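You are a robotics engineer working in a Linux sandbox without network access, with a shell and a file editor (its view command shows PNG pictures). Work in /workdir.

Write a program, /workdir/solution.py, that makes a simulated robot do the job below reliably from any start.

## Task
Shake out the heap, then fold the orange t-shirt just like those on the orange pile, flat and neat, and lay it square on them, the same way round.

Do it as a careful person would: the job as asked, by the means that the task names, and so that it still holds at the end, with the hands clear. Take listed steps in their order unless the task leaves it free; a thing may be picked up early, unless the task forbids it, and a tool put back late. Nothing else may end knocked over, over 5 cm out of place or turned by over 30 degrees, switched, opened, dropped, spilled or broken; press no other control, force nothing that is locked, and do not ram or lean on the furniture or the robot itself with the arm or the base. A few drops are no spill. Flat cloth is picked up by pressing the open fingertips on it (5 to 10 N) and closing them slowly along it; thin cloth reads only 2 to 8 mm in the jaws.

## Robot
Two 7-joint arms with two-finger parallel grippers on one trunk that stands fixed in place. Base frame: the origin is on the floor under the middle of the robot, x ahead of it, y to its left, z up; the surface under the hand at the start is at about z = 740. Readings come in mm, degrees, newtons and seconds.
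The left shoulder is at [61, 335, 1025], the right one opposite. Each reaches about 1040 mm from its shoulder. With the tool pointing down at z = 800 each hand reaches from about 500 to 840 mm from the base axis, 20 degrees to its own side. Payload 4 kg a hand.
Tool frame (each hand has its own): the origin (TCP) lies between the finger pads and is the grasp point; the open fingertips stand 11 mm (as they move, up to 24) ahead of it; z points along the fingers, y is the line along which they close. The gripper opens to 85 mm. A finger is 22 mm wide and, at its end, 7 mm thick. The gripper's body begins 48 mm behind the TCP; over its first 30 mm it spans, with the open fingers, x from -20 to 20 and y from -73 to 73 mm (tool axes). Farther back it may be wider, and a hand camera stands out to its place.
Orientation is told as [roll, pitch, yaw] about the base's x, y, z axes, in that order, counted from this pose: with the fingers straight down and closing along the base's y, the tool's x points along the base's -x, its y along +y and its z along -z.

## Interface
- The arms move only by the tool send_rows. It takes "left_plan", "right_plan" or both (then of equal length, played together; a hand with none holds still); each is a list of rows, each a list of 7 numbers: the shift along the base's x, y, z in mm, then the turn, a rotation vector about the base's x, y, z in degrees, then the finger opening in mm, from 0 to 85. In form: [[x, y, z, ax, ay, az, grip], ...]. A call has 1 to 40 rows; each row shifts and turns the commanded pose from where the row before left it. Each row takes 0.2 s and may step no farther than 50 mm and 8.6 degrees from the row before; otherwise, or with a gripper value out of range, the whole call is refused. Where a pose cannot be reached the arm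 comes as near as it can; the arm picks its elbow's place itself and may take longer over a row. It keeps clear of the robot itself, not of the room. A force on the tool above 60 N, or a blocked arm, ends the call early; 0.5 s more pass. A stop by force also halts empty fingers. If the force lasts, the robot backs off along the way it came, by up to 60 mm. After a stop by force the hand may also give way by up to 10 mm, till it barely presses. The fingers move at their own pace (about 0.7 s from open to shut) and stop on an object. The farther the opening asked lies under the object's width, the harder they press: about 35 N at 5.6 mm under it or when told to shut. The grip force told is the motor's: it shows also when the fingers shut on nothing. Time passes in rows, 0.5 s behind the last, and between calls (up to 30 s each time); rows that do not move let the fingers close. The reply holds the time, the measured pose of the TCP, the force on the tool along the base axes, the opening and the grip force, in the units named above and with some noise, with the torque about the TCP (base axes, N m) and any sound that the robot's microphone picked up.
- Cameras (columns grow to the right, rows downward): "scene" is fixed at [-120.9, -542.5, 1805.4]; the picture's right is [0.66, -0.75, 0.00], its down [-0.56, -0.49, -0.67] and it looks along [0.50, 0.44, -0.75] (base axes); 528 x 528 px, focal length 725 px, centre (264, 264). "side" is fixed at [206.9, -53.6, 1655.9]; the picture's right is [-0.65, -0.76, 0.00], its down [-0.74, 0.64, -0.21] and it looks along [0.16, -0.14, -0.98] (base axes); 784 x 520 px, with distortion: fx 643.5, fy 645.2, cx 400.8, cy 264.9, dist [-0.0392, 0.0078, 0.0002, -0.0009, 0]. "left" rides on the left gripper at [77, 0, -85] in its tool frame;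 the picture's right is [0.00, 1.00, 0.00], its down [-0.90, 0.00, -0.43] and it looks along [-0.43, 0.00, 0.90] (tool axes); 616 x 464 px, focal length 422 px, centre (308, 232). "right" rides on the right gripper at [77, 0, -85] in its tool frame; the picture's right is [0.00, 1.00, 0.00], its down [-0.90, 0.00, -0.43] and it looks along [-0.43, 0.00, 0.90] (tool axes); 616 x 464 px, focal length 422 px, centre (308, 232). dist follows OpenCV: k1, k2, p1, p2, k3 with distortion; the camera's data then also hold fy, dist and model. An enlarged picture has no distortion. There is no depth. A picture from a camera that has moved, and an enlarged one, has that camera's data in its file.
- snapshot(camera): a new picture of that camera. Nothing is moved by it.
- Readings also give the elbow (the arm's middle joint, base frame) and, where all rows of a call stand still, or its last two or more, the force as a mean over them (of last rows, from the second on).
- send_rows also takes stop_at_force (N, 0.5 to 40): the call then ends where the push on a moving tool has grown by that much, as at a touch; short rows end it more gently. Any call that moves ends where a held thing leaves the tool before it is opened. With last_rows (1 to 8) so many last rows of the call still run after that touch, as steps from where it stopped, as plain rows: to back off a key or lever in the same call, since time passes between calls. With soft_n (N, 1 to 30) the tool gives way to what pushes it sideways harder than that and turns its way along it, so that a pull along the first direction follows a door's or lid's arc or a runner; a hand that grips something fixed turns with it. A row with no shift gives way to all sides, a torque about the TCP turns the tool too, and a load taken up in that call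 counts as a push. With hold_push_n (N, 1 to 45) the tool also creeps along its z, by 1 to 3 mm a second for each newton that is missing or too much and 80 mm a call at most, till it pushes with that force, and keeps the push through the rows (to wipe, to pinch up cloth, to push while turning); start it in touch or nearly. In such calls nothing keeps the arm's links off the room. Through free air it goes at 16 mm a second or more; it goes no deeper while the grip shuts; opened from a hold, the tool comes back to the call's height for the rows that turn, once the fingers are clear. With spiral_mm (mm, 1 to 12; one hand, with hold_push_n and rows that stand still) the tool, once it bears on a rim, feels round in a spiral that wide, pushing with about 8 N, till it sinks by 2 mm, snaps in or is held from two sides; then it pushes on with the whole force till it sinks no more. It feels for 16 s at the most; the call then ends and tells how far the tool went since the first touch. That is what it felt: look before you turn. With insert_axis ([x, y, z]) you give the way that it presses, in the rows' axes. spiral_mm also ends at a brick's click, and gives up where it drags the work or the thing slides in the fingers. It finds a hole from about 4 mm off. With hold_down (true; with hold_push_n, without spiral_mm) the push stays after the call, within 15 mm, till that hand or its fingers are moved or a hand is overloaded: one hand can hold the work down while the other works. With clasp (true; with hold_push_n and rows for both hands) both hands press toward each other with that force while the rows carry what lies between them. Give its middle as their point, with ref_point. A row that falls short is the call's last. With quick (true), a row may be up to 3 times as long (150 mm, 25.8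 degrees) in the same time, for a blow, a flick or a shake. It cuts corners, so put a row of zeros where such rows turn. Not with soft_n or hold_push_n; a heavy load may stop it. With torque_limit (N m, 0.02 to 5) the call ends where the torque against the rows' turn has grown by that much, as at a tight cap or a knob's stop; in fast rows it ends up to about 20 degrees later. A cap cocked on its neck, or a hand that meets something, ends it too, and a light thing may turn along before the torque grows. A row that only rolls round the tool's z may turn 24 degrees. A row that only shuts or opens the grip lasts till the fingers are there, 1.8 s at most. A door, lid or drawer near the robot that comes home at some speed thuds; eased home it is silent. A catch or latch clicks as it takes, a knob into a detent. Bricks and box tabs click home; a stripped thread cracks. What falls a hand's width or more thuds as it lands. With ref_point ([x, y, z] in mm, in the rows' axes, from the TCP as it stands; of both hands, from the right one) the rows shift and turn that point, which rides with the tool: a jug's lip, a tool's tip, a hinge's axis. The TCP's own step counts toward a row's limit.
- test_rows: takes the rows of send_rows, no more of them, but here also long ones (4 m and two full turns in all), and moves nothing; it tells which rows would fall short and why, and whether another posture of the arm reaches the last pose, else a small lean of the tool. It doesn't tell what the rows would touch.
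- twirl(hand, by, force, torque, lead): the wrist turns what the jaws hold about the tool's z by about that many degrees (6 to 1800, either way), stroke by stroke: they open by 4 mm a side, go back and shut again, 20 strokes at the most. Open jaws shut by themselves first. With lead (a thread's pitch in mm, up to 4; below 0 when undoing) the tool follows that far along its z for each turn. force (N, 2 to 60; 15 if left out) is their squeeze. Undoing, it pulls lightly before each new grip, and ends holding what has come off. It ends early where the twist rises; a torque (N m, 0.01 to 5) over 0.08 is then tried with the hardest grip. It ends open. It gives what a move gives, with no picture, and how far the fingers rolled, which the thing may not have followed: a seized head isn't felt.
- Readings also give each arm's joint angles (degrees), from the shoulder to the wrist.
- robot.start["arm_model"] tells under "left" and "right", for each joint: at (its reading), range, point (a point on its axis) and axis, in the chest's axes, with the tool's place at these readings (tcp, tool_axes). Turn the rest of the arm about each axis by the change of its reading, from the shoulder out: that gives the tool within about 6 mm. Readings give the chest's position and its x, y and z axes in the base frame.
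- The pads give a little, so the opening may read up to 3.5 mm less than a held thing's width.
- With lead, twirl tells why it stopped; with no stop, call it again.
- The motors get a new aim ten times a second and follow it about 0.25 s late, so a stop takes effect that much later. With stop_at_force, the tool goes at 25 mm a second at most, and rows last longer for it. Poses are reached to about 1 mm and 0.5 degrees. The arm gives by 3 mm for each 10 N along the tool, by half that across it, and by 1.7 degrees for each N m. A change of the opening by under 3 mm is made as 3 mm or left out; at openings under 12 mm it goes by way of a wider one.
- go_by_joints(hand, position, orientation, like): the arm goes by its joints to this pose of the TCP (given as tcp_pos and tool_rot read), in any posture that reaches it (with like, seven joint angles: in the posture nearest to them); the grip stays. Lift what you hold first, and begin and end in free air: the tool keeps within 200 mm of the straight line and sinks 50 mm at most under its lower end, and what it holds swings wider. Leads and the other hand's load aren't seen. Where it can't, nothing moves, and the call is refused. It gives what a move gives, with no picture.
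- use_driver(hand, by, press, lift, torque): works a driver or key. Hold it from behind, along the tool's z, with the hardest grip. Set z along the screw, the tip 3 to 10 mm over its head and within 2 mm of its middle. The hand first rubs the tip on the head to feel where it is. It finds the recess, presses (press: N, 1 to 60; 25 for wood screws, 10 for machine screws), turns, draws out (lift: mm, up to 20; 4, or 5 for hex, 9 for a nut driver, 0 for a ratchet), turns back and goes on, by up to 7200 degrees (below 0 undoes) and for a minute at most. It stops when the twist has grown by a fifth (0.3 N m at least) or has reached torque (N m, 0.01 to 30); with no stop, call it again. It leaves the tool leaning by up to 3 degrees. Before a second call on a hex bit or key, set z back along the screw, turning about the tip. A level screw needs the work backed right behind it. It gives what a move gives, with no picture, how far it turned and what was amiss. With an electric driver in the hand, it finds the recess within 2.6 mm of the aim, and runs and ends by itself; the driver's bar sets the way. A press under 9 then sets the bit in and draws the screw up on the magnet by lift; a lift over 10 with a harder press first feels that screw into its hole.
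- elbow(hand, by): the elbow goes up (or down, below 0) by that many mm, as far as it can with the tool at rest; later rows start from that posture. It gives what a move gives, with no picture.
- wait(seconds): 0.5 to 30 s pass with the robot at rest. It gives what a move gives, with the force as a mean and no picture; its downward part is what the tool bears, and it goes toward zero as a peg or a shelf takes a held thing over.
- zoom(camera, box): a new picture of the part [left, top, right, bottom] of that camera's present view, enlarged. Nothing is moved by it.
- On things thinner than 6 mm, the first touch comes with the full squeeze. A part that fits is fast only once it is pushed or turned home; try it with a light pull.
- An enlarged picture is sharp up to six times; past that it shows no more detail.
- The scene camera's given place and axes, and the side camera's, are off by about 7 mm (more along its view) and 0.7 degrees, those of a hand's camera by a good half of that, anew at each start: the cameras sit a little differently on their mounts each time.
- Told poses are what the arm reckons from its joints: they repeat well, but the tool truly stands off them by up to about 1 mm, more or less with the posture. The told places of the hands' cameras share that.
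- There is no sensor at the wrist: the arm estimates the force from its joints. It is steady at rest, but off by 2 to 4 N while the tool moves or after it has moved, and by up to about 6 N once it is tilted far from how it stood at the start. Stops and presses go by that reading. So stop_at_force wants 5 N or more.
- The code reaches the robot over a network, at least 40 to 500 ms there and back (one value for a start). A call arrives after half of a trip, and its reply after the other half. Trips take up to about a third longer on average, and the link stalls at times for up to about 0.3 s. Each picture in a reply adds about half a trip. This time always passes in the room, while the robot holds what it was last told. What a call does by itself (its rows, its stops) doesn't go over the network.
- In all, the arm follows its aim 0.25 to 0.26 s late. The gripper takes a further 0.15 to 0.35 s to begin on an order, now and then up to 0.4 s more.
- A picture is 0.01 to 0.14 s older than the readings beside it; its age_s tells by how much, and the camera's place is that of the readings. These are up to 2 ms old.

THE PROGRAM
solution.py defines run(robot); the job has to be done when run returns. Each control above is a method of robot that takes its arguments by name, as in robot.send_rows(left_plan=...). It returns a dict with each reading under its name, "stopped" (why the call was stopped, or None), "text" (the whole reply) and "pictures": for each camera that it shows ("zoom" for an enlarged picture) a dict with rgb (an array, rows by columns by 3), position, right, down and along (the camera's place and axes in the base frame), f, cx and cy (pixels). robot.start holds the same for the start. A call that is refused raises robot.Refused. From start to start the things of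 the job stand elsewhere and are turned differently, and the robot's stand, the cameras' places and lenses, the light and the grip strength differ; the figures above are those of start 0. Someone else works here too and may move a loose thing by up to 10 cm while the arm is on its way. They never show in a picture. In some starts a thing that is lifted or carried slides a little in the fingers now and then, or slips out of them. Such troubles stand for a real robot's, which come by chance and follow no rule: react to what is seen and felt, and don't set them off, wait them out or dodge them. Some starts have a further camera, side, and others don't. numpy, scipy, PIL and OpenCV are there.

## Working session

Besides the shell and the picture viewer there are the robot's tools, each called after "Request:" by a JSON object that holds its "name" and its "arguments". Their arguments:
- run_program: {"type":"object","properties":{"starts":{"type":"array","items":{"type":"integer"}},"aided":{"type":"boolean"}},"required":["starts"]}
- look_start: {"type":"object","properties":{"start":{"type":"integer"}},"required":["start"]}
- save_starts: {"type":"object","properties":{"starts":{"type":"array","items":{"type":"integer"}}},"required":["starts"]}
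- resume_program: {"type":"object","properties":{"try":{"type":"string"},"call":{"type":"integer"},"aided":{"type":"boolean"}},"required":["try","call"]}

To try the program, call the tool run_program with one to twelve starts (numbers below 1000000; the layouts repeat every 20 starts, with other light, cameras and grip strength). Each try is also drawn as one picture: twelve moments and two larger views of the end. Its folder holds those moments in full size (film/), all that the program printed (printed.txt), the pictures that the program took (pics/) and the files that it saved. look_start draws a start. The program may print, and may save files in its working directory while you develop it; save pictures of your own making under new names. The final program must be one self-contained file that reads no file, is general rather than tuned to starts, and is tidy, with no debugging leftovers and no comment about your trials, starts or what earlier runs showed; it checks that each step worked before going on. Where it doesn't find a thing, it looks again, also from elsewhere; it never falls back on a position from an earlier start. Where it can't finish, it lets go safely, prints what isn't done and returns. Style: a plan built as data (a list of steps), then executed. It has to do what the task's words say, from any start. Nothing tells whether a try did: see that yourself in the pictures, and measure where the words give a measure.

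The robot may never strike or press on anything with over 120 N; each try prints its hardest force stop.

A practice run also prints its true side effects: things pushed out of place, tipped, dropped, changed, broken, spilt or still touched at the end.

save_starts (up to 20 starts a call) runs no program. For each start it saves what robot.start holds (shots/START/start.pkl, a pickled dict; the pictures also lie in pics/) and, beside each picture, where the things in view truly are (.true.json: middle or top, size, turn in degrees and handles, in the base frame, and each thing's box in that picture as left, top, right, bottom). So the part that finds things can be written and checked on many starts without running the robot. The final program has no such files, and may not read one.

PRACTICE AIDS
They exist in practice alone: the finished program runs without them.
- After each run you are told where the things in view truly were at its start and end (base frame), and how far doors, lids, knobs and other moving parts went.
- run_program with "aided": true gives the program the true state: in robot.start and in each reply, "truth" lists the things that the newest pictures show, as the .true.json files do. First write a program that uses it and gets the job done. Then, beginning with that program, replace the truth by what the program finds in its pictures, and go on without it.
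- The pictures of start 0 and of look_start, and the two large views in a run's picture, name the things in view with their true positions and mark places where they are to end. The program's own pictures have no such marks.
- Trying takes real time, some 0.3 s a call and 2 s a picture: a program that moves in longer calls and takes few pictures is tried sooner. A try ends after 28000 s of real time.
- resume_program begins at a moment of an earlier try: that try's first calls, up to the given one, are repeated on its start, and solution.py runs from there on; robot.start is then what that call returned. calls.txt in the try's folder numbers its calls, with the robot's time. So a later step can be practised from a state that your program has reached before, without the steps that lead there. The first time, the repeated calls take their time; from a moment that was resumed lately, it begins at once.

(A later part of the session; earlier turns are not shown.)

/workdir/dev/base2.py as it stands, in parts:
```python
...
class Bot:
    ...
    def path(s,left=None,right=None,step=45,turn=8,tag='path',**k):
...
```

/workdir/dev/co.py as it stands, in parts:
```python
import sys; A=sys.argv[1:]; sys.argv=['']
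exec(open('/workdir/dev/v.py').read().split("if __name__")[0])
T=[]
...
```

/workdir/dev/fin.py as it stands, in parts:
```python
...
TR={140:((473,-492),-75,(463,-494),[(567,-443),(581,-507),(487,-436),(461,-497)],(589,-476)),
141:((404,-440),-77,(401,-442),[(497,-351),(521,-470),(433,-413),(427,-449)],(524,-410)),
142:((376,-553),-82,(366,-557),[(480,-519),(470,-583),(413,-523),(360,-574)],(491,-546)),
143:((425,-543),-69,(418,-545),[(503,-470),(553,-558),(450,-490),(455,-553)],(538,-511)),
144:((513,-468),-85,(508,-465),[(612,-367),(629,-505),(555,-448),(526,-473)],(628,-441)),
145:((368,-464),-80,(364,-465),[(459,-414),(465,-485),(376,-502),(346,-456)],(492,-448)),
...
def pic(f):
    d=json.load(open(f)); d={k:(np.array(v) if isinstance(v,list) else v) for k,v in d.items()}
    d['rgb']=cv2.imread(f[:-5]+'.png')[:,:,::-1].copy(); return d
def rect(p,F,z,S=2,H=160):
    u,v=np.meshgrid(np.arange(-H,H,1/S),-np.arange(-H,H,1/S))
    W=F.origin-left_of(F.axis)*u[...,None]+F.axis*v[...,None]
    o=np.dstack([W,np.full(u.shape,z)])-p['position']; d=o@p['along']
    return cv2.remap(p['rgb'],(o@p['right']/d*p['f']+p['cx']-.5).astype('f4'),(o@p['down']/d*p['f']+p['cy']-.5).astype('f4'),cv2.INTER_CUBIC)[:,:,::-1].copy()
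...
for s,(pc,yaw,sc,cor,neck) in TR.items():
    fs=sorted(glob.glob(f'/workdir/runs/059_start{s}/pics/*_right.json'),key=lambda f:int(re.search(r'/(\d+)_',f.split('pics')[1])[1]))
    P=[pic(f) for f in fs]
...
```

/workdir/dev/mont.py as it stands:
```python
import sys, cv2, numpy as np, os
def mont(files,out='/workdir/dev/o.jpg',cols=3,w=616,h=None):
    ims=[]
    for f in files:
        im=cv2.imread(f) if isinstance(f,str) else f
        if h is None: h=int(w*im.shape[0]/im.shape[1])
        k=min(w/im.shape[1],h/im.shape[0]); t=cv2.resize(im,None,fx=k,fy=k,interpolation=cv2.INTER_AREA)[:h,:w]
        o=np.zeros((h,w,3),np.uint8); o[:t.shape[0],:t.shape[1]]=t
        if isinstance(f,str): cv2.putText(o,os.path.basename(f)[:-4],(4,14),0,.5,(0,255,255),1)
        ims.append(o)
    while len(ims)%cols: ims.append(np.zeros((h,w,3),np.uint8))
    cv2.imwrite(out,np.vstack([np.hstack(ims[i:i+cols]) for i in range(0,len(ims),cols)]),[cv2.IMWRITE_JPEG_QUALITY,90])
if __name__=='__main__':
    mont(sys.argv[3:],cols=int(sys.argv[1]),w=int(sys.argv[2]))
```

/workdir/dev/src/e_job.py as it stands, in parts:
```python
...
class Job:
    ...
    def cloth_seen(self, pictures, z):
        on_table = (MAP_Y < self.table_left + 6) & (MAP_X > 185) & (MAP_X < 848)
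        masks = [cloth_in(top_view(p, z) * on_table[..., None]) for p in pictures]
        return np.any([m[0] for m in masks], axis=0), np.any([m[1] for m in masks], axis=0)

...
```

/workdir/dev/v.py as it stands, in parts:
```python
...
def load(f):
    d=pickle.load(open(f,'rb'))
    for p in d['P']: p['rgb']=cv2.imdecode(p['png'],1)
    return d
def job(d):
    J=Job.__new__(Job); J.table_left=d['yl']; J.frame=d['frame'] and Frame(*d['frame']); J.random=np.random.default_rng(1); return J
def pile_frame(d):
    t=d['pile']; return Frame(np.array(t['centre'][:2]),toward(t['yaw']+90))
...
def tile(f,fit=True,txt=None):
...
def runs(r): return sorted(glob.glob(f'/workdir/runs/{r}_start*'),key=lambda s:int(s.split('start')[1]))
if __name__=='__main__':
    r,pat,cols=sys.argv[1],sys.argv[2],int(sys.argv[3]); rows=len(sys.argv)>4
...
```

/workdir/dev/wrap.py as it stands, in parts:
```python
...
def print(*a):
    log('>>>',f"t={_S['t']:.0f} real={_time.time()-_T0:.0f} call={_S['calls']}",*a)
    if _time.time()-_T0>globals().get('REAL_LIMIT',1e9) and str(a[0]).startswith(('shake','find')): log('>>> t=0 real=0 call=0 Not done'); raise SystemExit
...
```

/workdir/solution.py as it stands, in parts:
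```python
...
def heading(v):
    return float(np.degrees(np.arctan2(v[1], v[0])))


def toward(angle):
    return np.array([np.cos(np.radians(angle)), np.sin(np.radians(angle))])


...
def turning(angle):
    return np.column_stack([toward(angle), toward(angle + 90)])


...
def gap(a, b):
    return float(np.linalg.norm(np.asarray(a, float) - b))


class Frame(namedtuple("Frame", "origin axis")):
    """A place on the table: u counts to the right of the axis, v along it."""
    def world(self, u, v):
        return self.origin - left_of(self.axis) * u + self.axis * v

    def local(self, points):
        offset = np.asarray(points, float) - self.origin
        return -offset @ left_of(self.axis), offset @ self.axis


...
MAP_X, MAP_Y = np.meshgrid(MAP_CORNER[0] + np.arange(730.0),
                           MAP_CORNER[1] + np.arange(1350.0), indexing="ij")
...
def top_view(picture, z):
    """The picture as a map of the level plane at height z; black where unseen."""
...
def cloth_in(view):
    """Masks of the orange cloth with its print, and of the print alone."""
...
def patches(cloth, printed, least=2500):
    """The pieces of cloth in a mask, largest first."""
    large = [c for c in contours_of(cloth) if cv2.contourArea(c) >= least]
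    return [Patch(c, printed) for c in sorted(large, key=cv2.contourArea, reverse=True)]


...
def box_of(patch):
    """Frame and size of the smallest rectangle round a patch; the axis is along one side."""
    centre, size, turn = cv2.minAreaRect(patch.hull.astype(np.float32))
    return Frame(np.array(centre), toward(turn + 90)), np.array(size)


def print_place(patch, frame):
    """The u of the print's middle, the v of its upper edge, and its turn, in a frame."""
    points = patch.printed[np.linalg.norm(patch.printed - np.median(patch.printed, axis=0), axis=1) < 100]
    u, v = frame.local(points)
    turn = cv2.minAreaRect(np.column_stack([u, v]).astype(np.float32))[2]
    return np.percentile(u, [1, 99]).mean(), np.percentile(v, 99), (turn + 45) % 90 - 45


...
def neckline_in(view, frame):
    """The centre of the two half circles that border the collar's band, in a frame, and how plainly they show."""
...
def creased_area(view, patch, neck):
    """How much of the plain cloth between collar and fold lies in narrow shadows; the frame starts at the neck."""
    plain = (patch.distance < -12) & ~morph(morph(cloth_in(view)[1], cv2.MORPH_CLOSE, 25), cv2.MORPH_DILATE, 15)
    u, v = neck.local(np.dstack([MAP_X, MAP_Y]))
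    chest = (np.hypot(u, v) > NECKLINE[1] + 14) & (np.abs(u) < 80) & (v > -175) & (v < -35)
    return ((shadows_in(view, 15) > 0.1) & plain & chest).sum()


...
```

View /workdir/dev/o1.jpg

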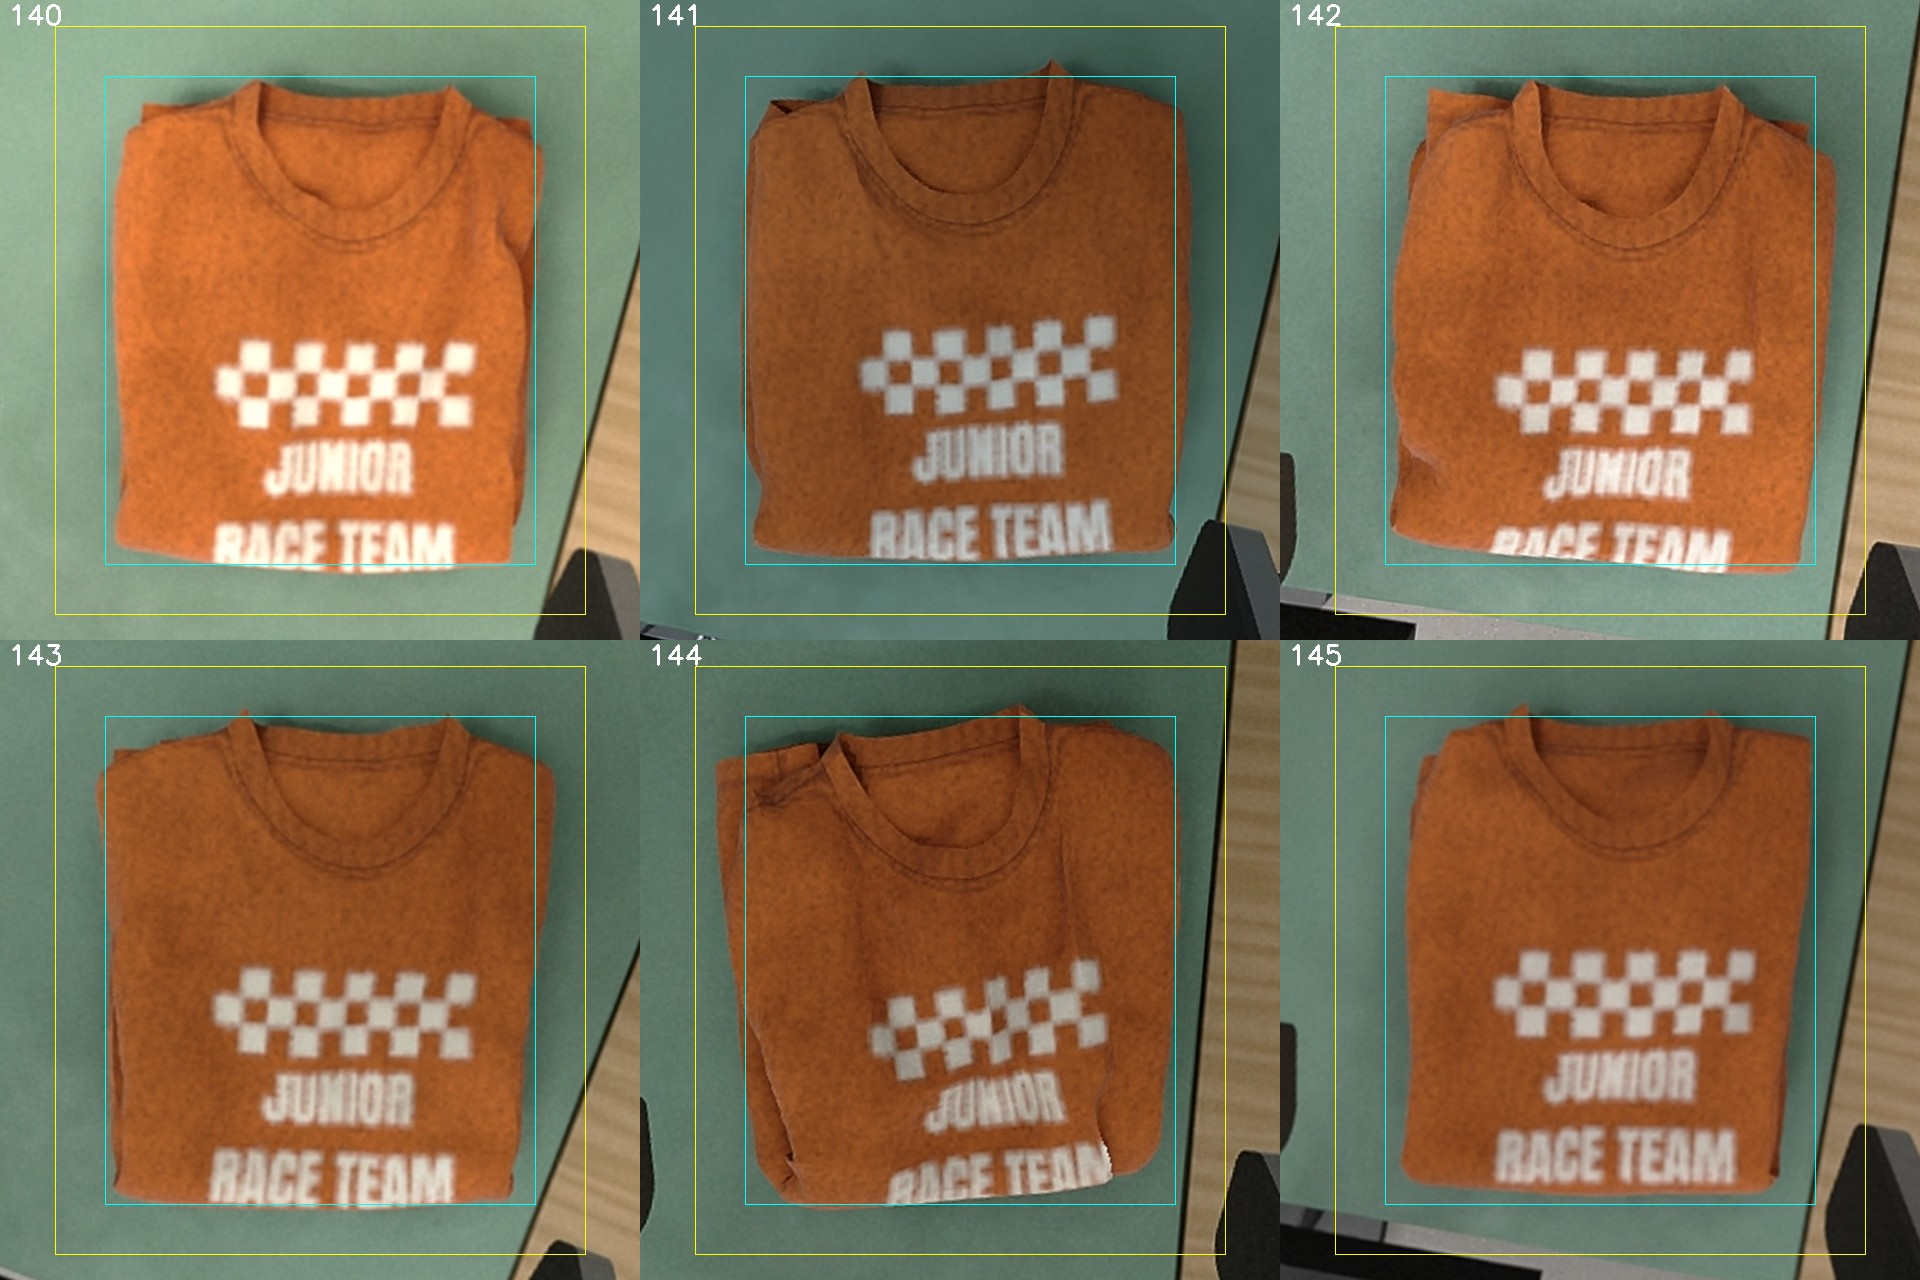

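View /workdir/dev/o2.jpg

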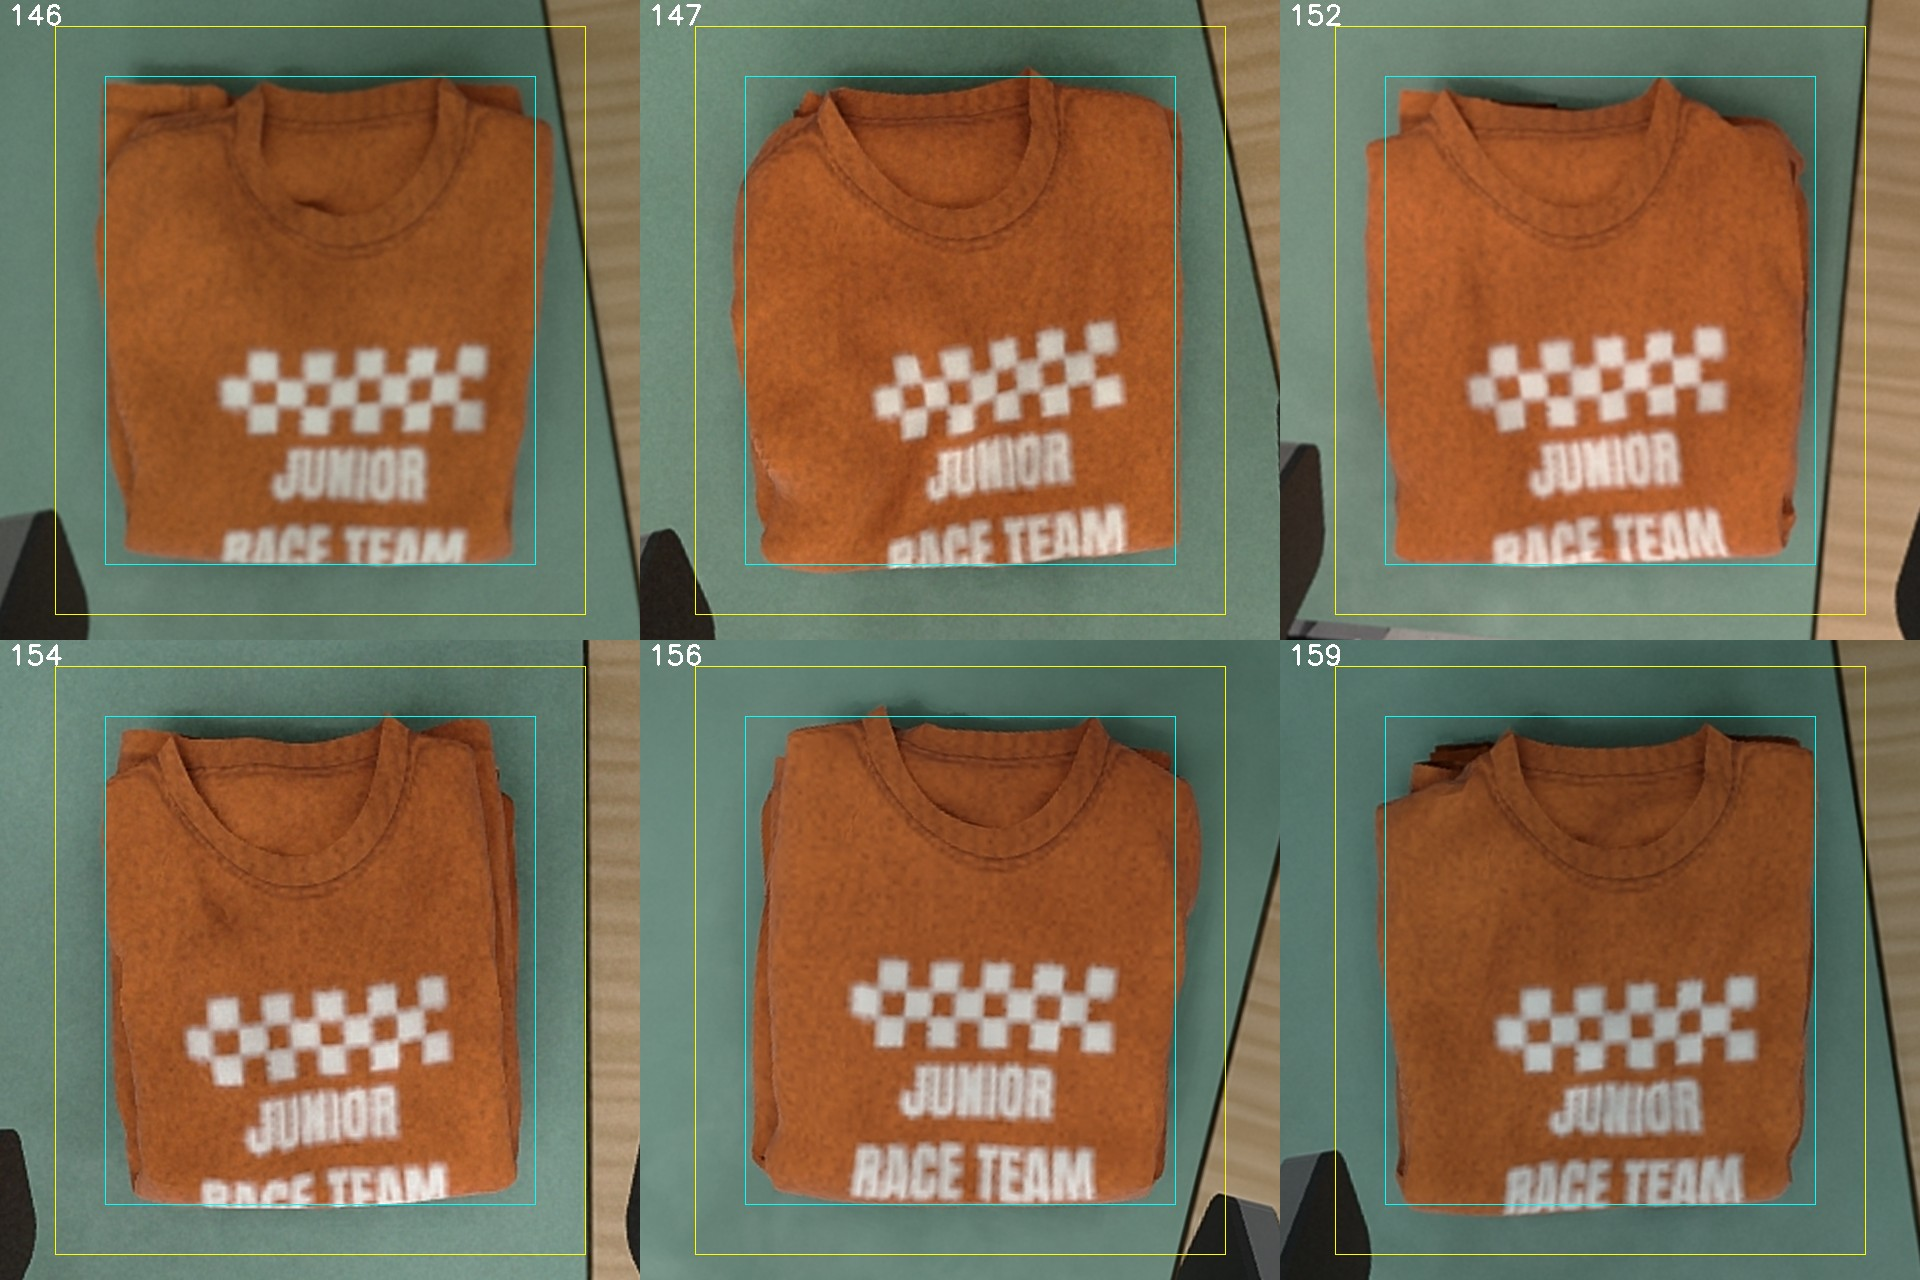

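```bash
cd /workdir && python3 - <<'EOF'
import cv2,sys; sys.path.insert(0,'dev')
from mont import mont
T=[]
for s in (140,141,142,143,144,145,146,147,152,154,156,159):
    im=cv2.imread(f'runs/059_start{s}/film.png')[600:,680:1240].copy()
    cv2.putText(im,str(s),(20,30),0,.9,(255,255,255),2); T.append(im)
mont(T,'dev/o.jpg',4,490)
EOF
```

```text
(no output)
```

View /workdir/dev/o.jpg

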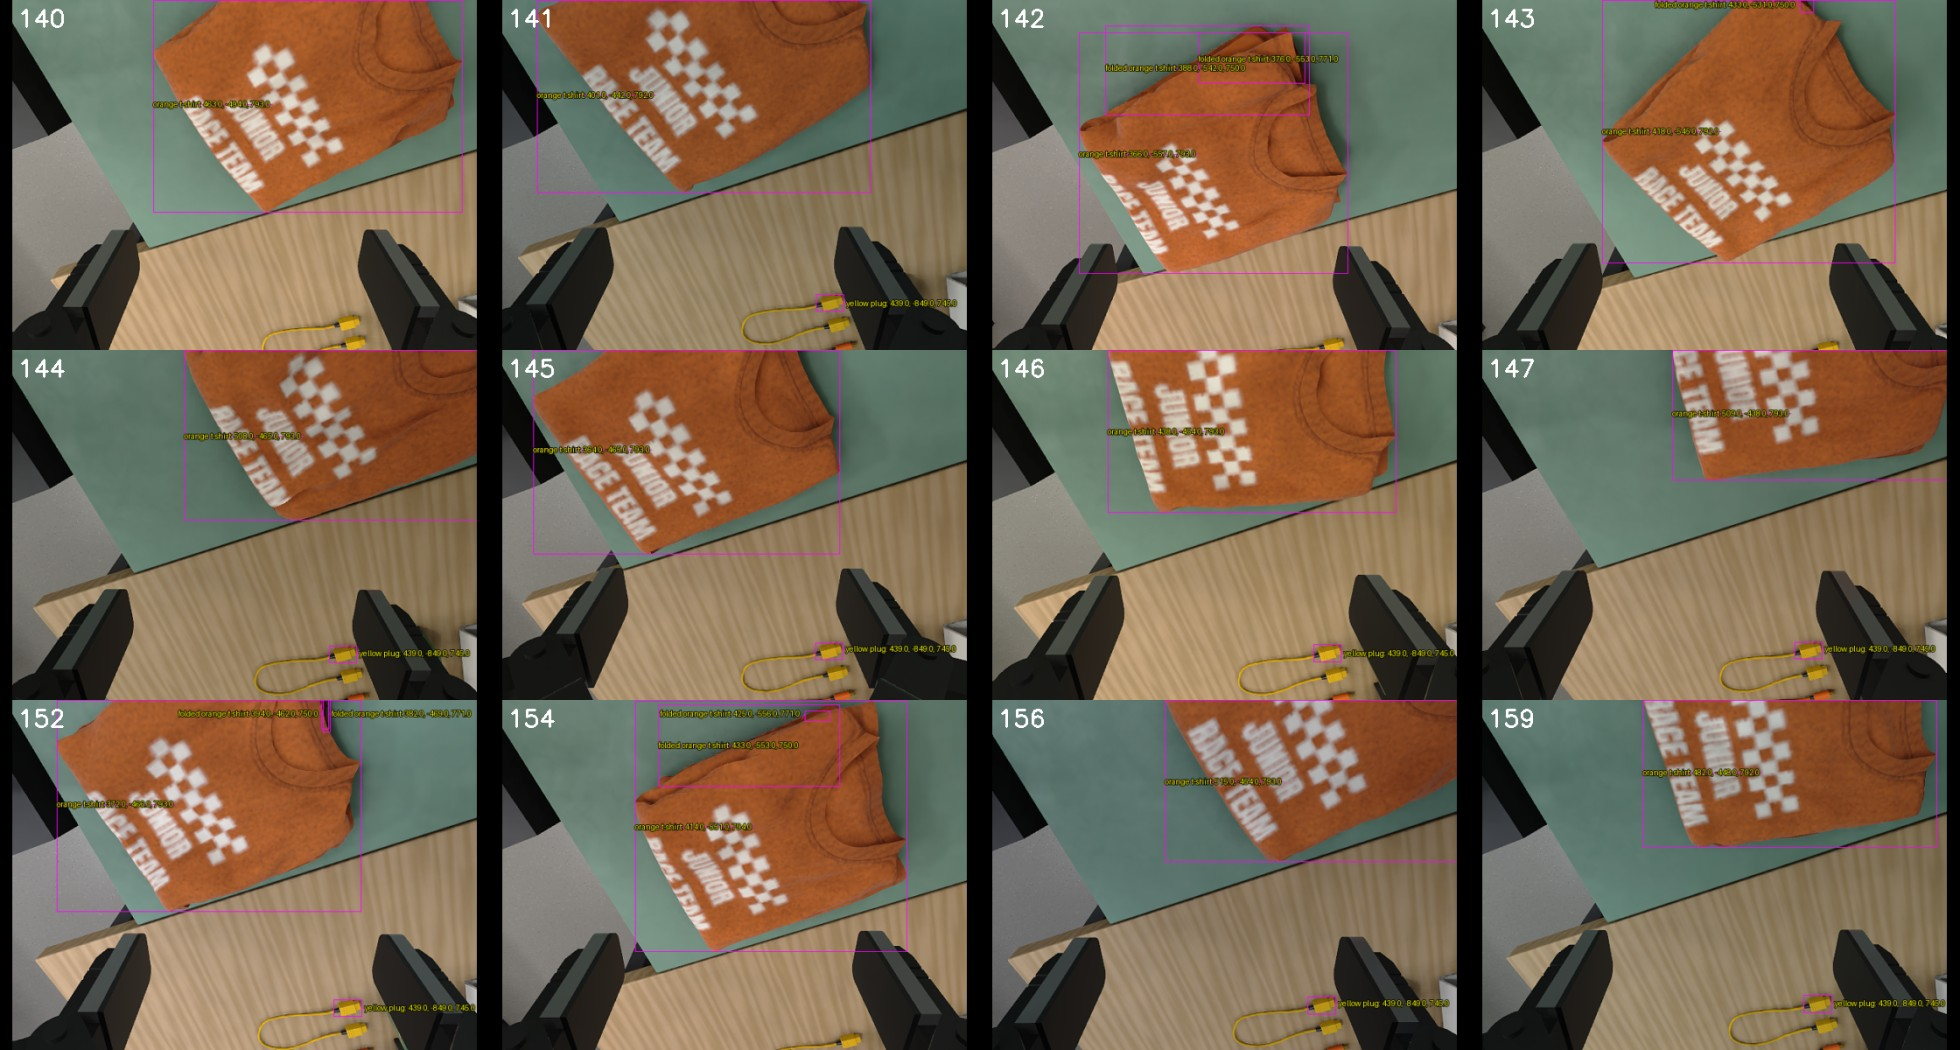

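```bash
cd /workdir && cp solution.py dev/solution_059.py && cat > dev/fin2.py <<'EOF'
exec(open('/workdir/dev/fin.py').read().split('T=[]')[0])
def pm(a,G):
    pts=a.printed[np.linalg.norm(a.printed-np.median(a.printed,axis=0),axis=1)<100]
    m,t,tn=print_place(a,G)
    H=Frame(G.origin,turning(tn)@G.axis); u,v=H.local(pts)
    top=np.percentile(v,99); k=v>top-42
    return np.ptp(np.percentile(u,[1,99])),np.ptp(np.percentile(u[k],[1,99])),k.sum(),len(pts)
T=[]
for s,(pc,yaw,sc,cor,neck) in TR.items():
    fs=sorted(glob.glob(f'/workdir/runs/059_start{s}/pics/*_right.json'),key=lambda f:int(re.search(r'/(\d+)_',f.split('pics')[1])[1]))
    P=[pic(f) for f in fs]; F=Frame(np.array(pc,float),toward(yaw+90)); last=P[-2:]
    before=[p for p in P[:-4] if gap(p['position'],last[0]['position'])<12 and gap(p['right'],last[0]['right'])<.05]
    def patch(ps,z):
        m=[cloth_in(top_view(p,z)*((MAP_X>185)&(MAP_X<848))[...,None]) for p in ps]
        Q=patches(np.any([a[0] for a in m],0),np.any([a[1] for a in m],0))
        return min(Q,key=lambda q:gap(q.centre,pc))
    b=patch(before[:2],772); a=patch(last,798); G=Frame(box_of(b)[0].origin,F.axis)
    view=top_view(last[0],798); nk,_=neckline_in(view,G)
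    fr,size=box_of(a)
    print(s,'after %.0f %.0f %d %d'%pm(a,G),'| pile %.0f %.0f %d %d'%pm(b,G),'crease',creased_area(view,a,Frame(G.world(*nk),G.axis)),'fill %.3f'%(a.area/size.prod()),'boxturn %.1f'%((heading(fr.axis)-heading(G.axis)+45)%90-45), size)
    # last table view of the folded shirt
    fl=sorted(glob.glob(f'/workdir/runs/059_start{s}/pics/*_left.json'),key=lambda f:int(re.search(r'/(\d+)_',f.split('pics')[1])[1]))
    L=[pic(f) for f in fl[-2:]]
    m=[cloth_in(top_view(p,755)) for p in L]; Q=patches(np.any([x[0] for x in m],0),np.any([x[1] for x in m],0)); q=max(Q,key=lambda q:q.centre[1])
    o=rect(L[0],Frame(q.centre,toward(90)),755); cv2.putText(o,str(s),(8,24),0,.9,(255,255,255),2); T.append(o)
mont(T,'/workdir/dev/o.jpg',4,480)
EOF
python3 dev/fin2.py
```

```text
140 after 123 125 3692 8002 | pile 128 132 5055 9730 crease 146 fill 0.918 boxturn -1.4 [242.2 211.6]
141 after 123 124 3715 8612 | pile 129 133 5064 9901 crease 4 fill 0.914 boxturn -0.3 [248.5 223.7]
142 after 122 124 3669 7357 | pile 128 132 5065 9867 crease 9 fill 0.922 boxturn -4.5 [239.7 216.3]
143 after 125 127 3835 8988 | pile 131 134 5199 10322 crease 0 fill 0.883 boxturn -1.5 [246.7 227.5]
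144 after 112 115 3195 6984 | pile 130 133 5183 10141 crease 88 fill 0.898 boxturn 6.4 [241.6 230.9]
145 after 124 126 3862 9014 | pile 127 131 5029 9703 crease 0 fill 0.921 boxturn -1.5 [241.9 199.9]
146 after 127 129 3979 7890 | pile 131 134 5210 10155 crease 0 fill 0.908 boxturn -0.5 [227.  242.2]
147 after 119 121 3494 7784 | pile 130 134 5196 10078 crease 0 fill 0.899 boxturn 1.7 [226.6 247.5]
152 after 121 125 3634 7791 | pile 129 133 5102 9903 crease 4 fill 0.903 boxturn 1.9 [239.2 220.3]
154 after 126 128 3842 7649 | pile 130 134 5095 10086 crease 45 fill 0.934 boxturn 2.9 [242.3 205.5]
156 after 126 129 3869 9021 | pile 131 134 5142 9966 crease 0 fill 0.906 boxturn -2.5 [245.5 219.3]
159 after 126 127 3829 8320 | pile 129 133 5108 9818 crease 0 fill 0.908 boxturn 1.7 [220.6 240.7]
```

View /workdir/dev/o.jpg

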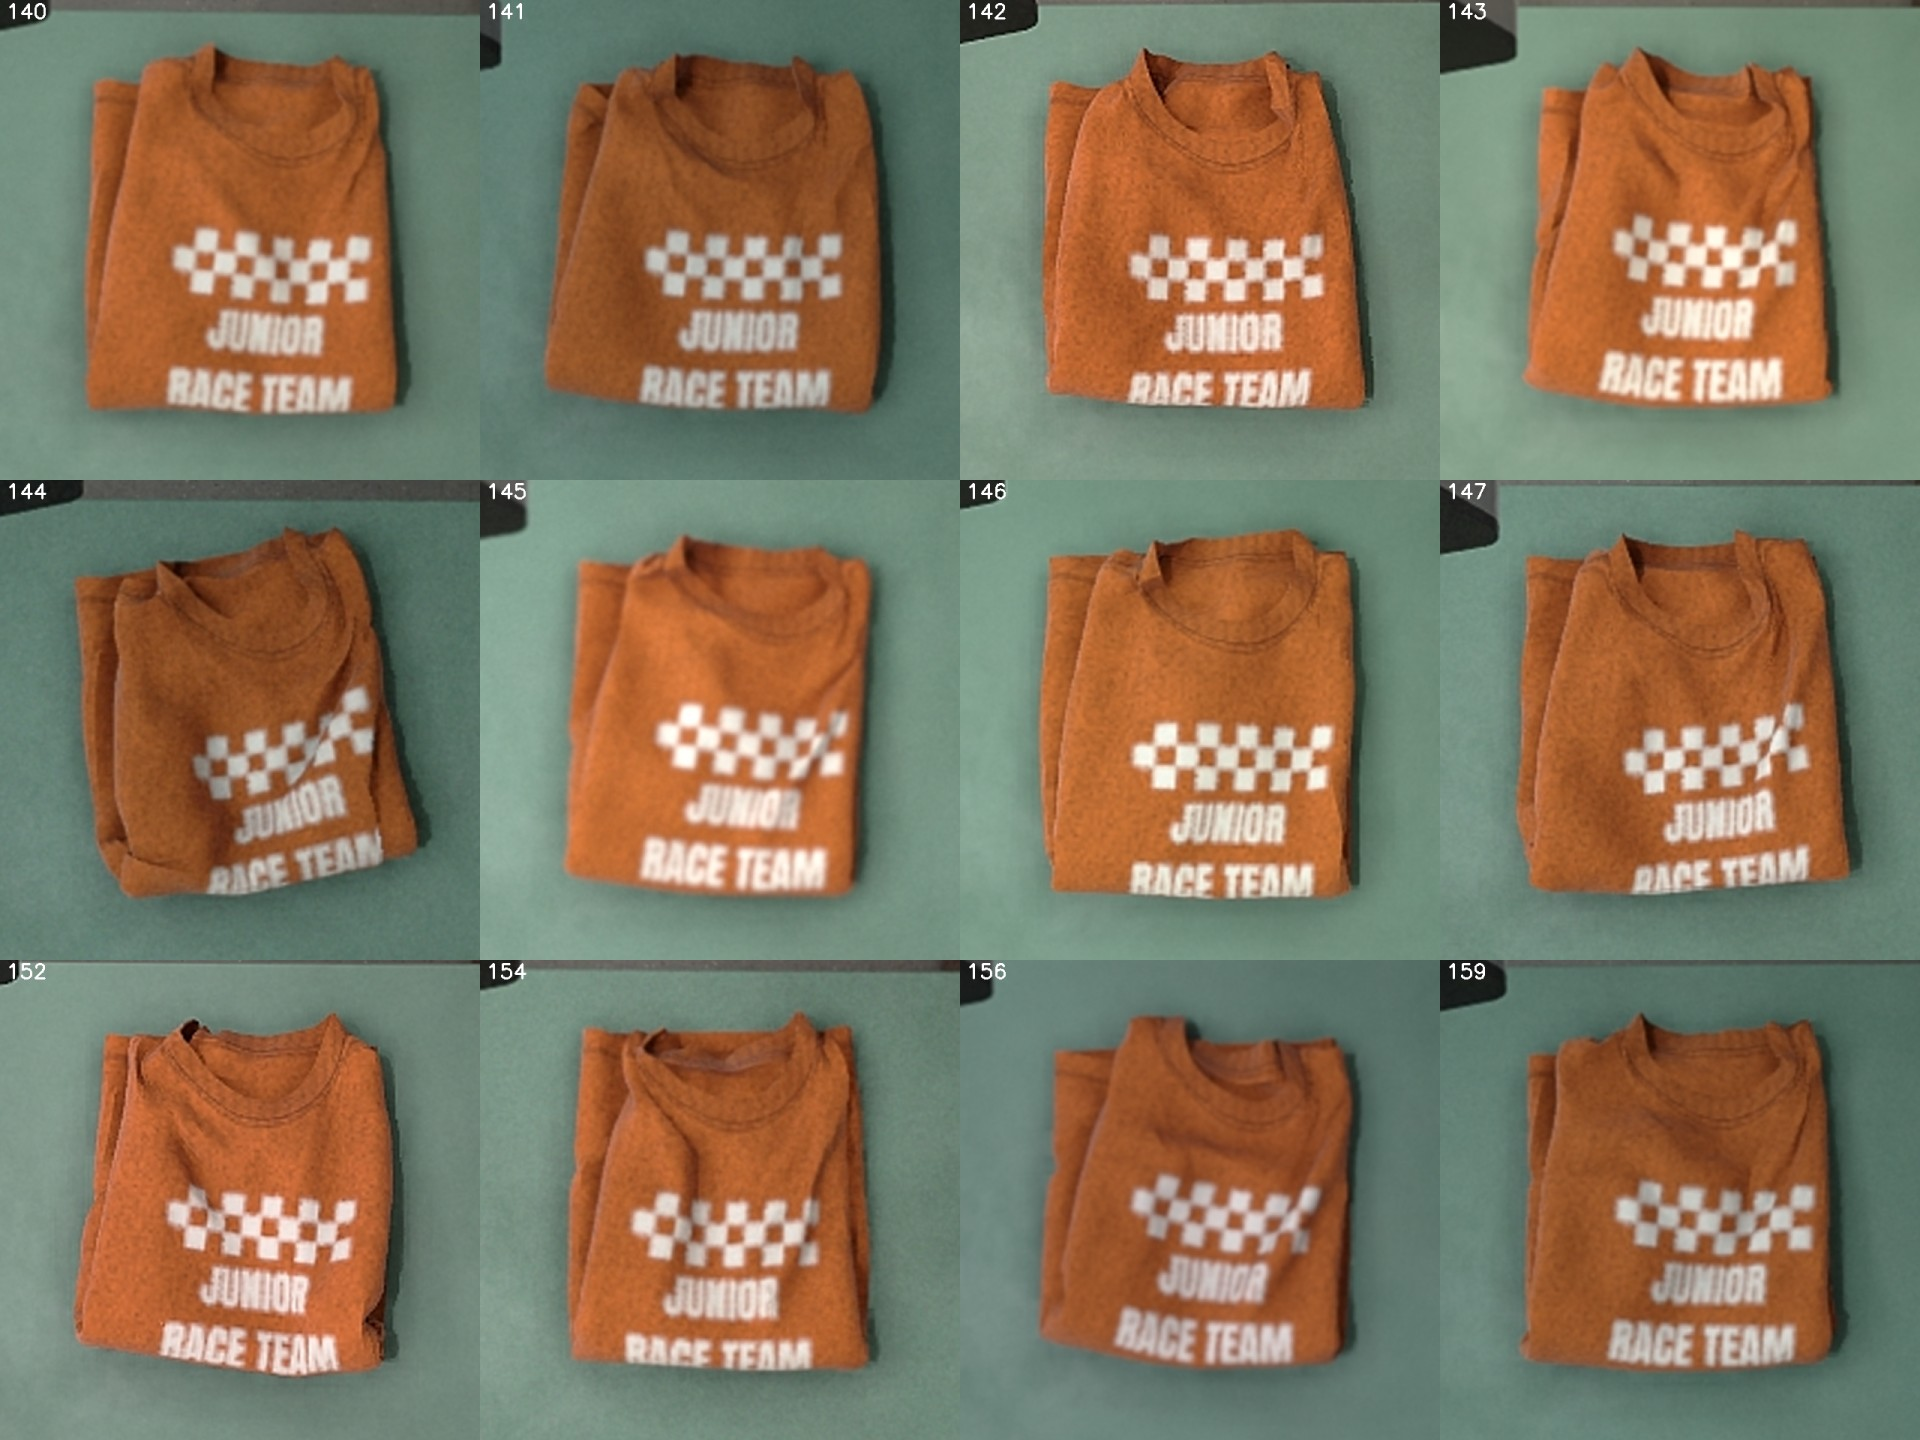

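```bash
cd /workdir && cat > dev/fin3.py <<'EOF'
import sys; sys.argv=['x']; 
src=open('/workdir/dev/v.py').read().split("if __name__")[0]; exec(src)
def pw(a,G):
    pts=a.printed[np.linalg.norm(a.printed-np.median(a.printed,axis=0),axis=1)<100]
    m,t,tn=print_place(a,G)
    H=Frame(G.origin,turning(tn)@G.axis); u,v=H.local(pts)
    return np.ptp(np.percentile(u,[1,99])),tn
R=[]
for r in ('051','052','053','054','055','057'):
  for dd in runs(r):
    fs=[f for f in sorted(glob.glob(dd+'/L*.pkl')) if 'lies_on' in f]
    for i,f in enumerate(fs):
        n=int(re.search(r'/L(\d+)',f)[1])
        if i+1<len(fs) and int(re.search(r'/L(\d+)',fs[i+1])[1])==n+1: continue
        d=load(f); J=job(d)
        if not d['pile']: continue
        P=patches(*J.cloth_seen(d['P'],798))
        if not P or len(P[0].printed)<1500: continue
        w,tn=pw(P[0],pile_frame(d)); R.append((w,tn,f))
R.sort()
print([(round(w),round(t)) for w,t,_ in R])
mont([tile(f,txt=f"{f.split('/')[-2][:3]}:{f.split('start')[1][:3]} w{w:.0f} t{t:.0f}")[60:,40:600] for w,t,f in R[:18]],cols=6,w=320)
EOF
python3 dev/fin3.py
```

```text
[(114, 4), (118, 0), (121, 1), (121, -1), (122, 2), (122, 0), (122, 1), (122, -3), (122, 3), (123, -3), (123, 2), (123, -4), (124, 0), (124, 2), (124, 2), (124, 1), (124, 3), (125, -1), (127, -1), (127, -10), (128, 2), (129, 4), (130, -1)]
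```

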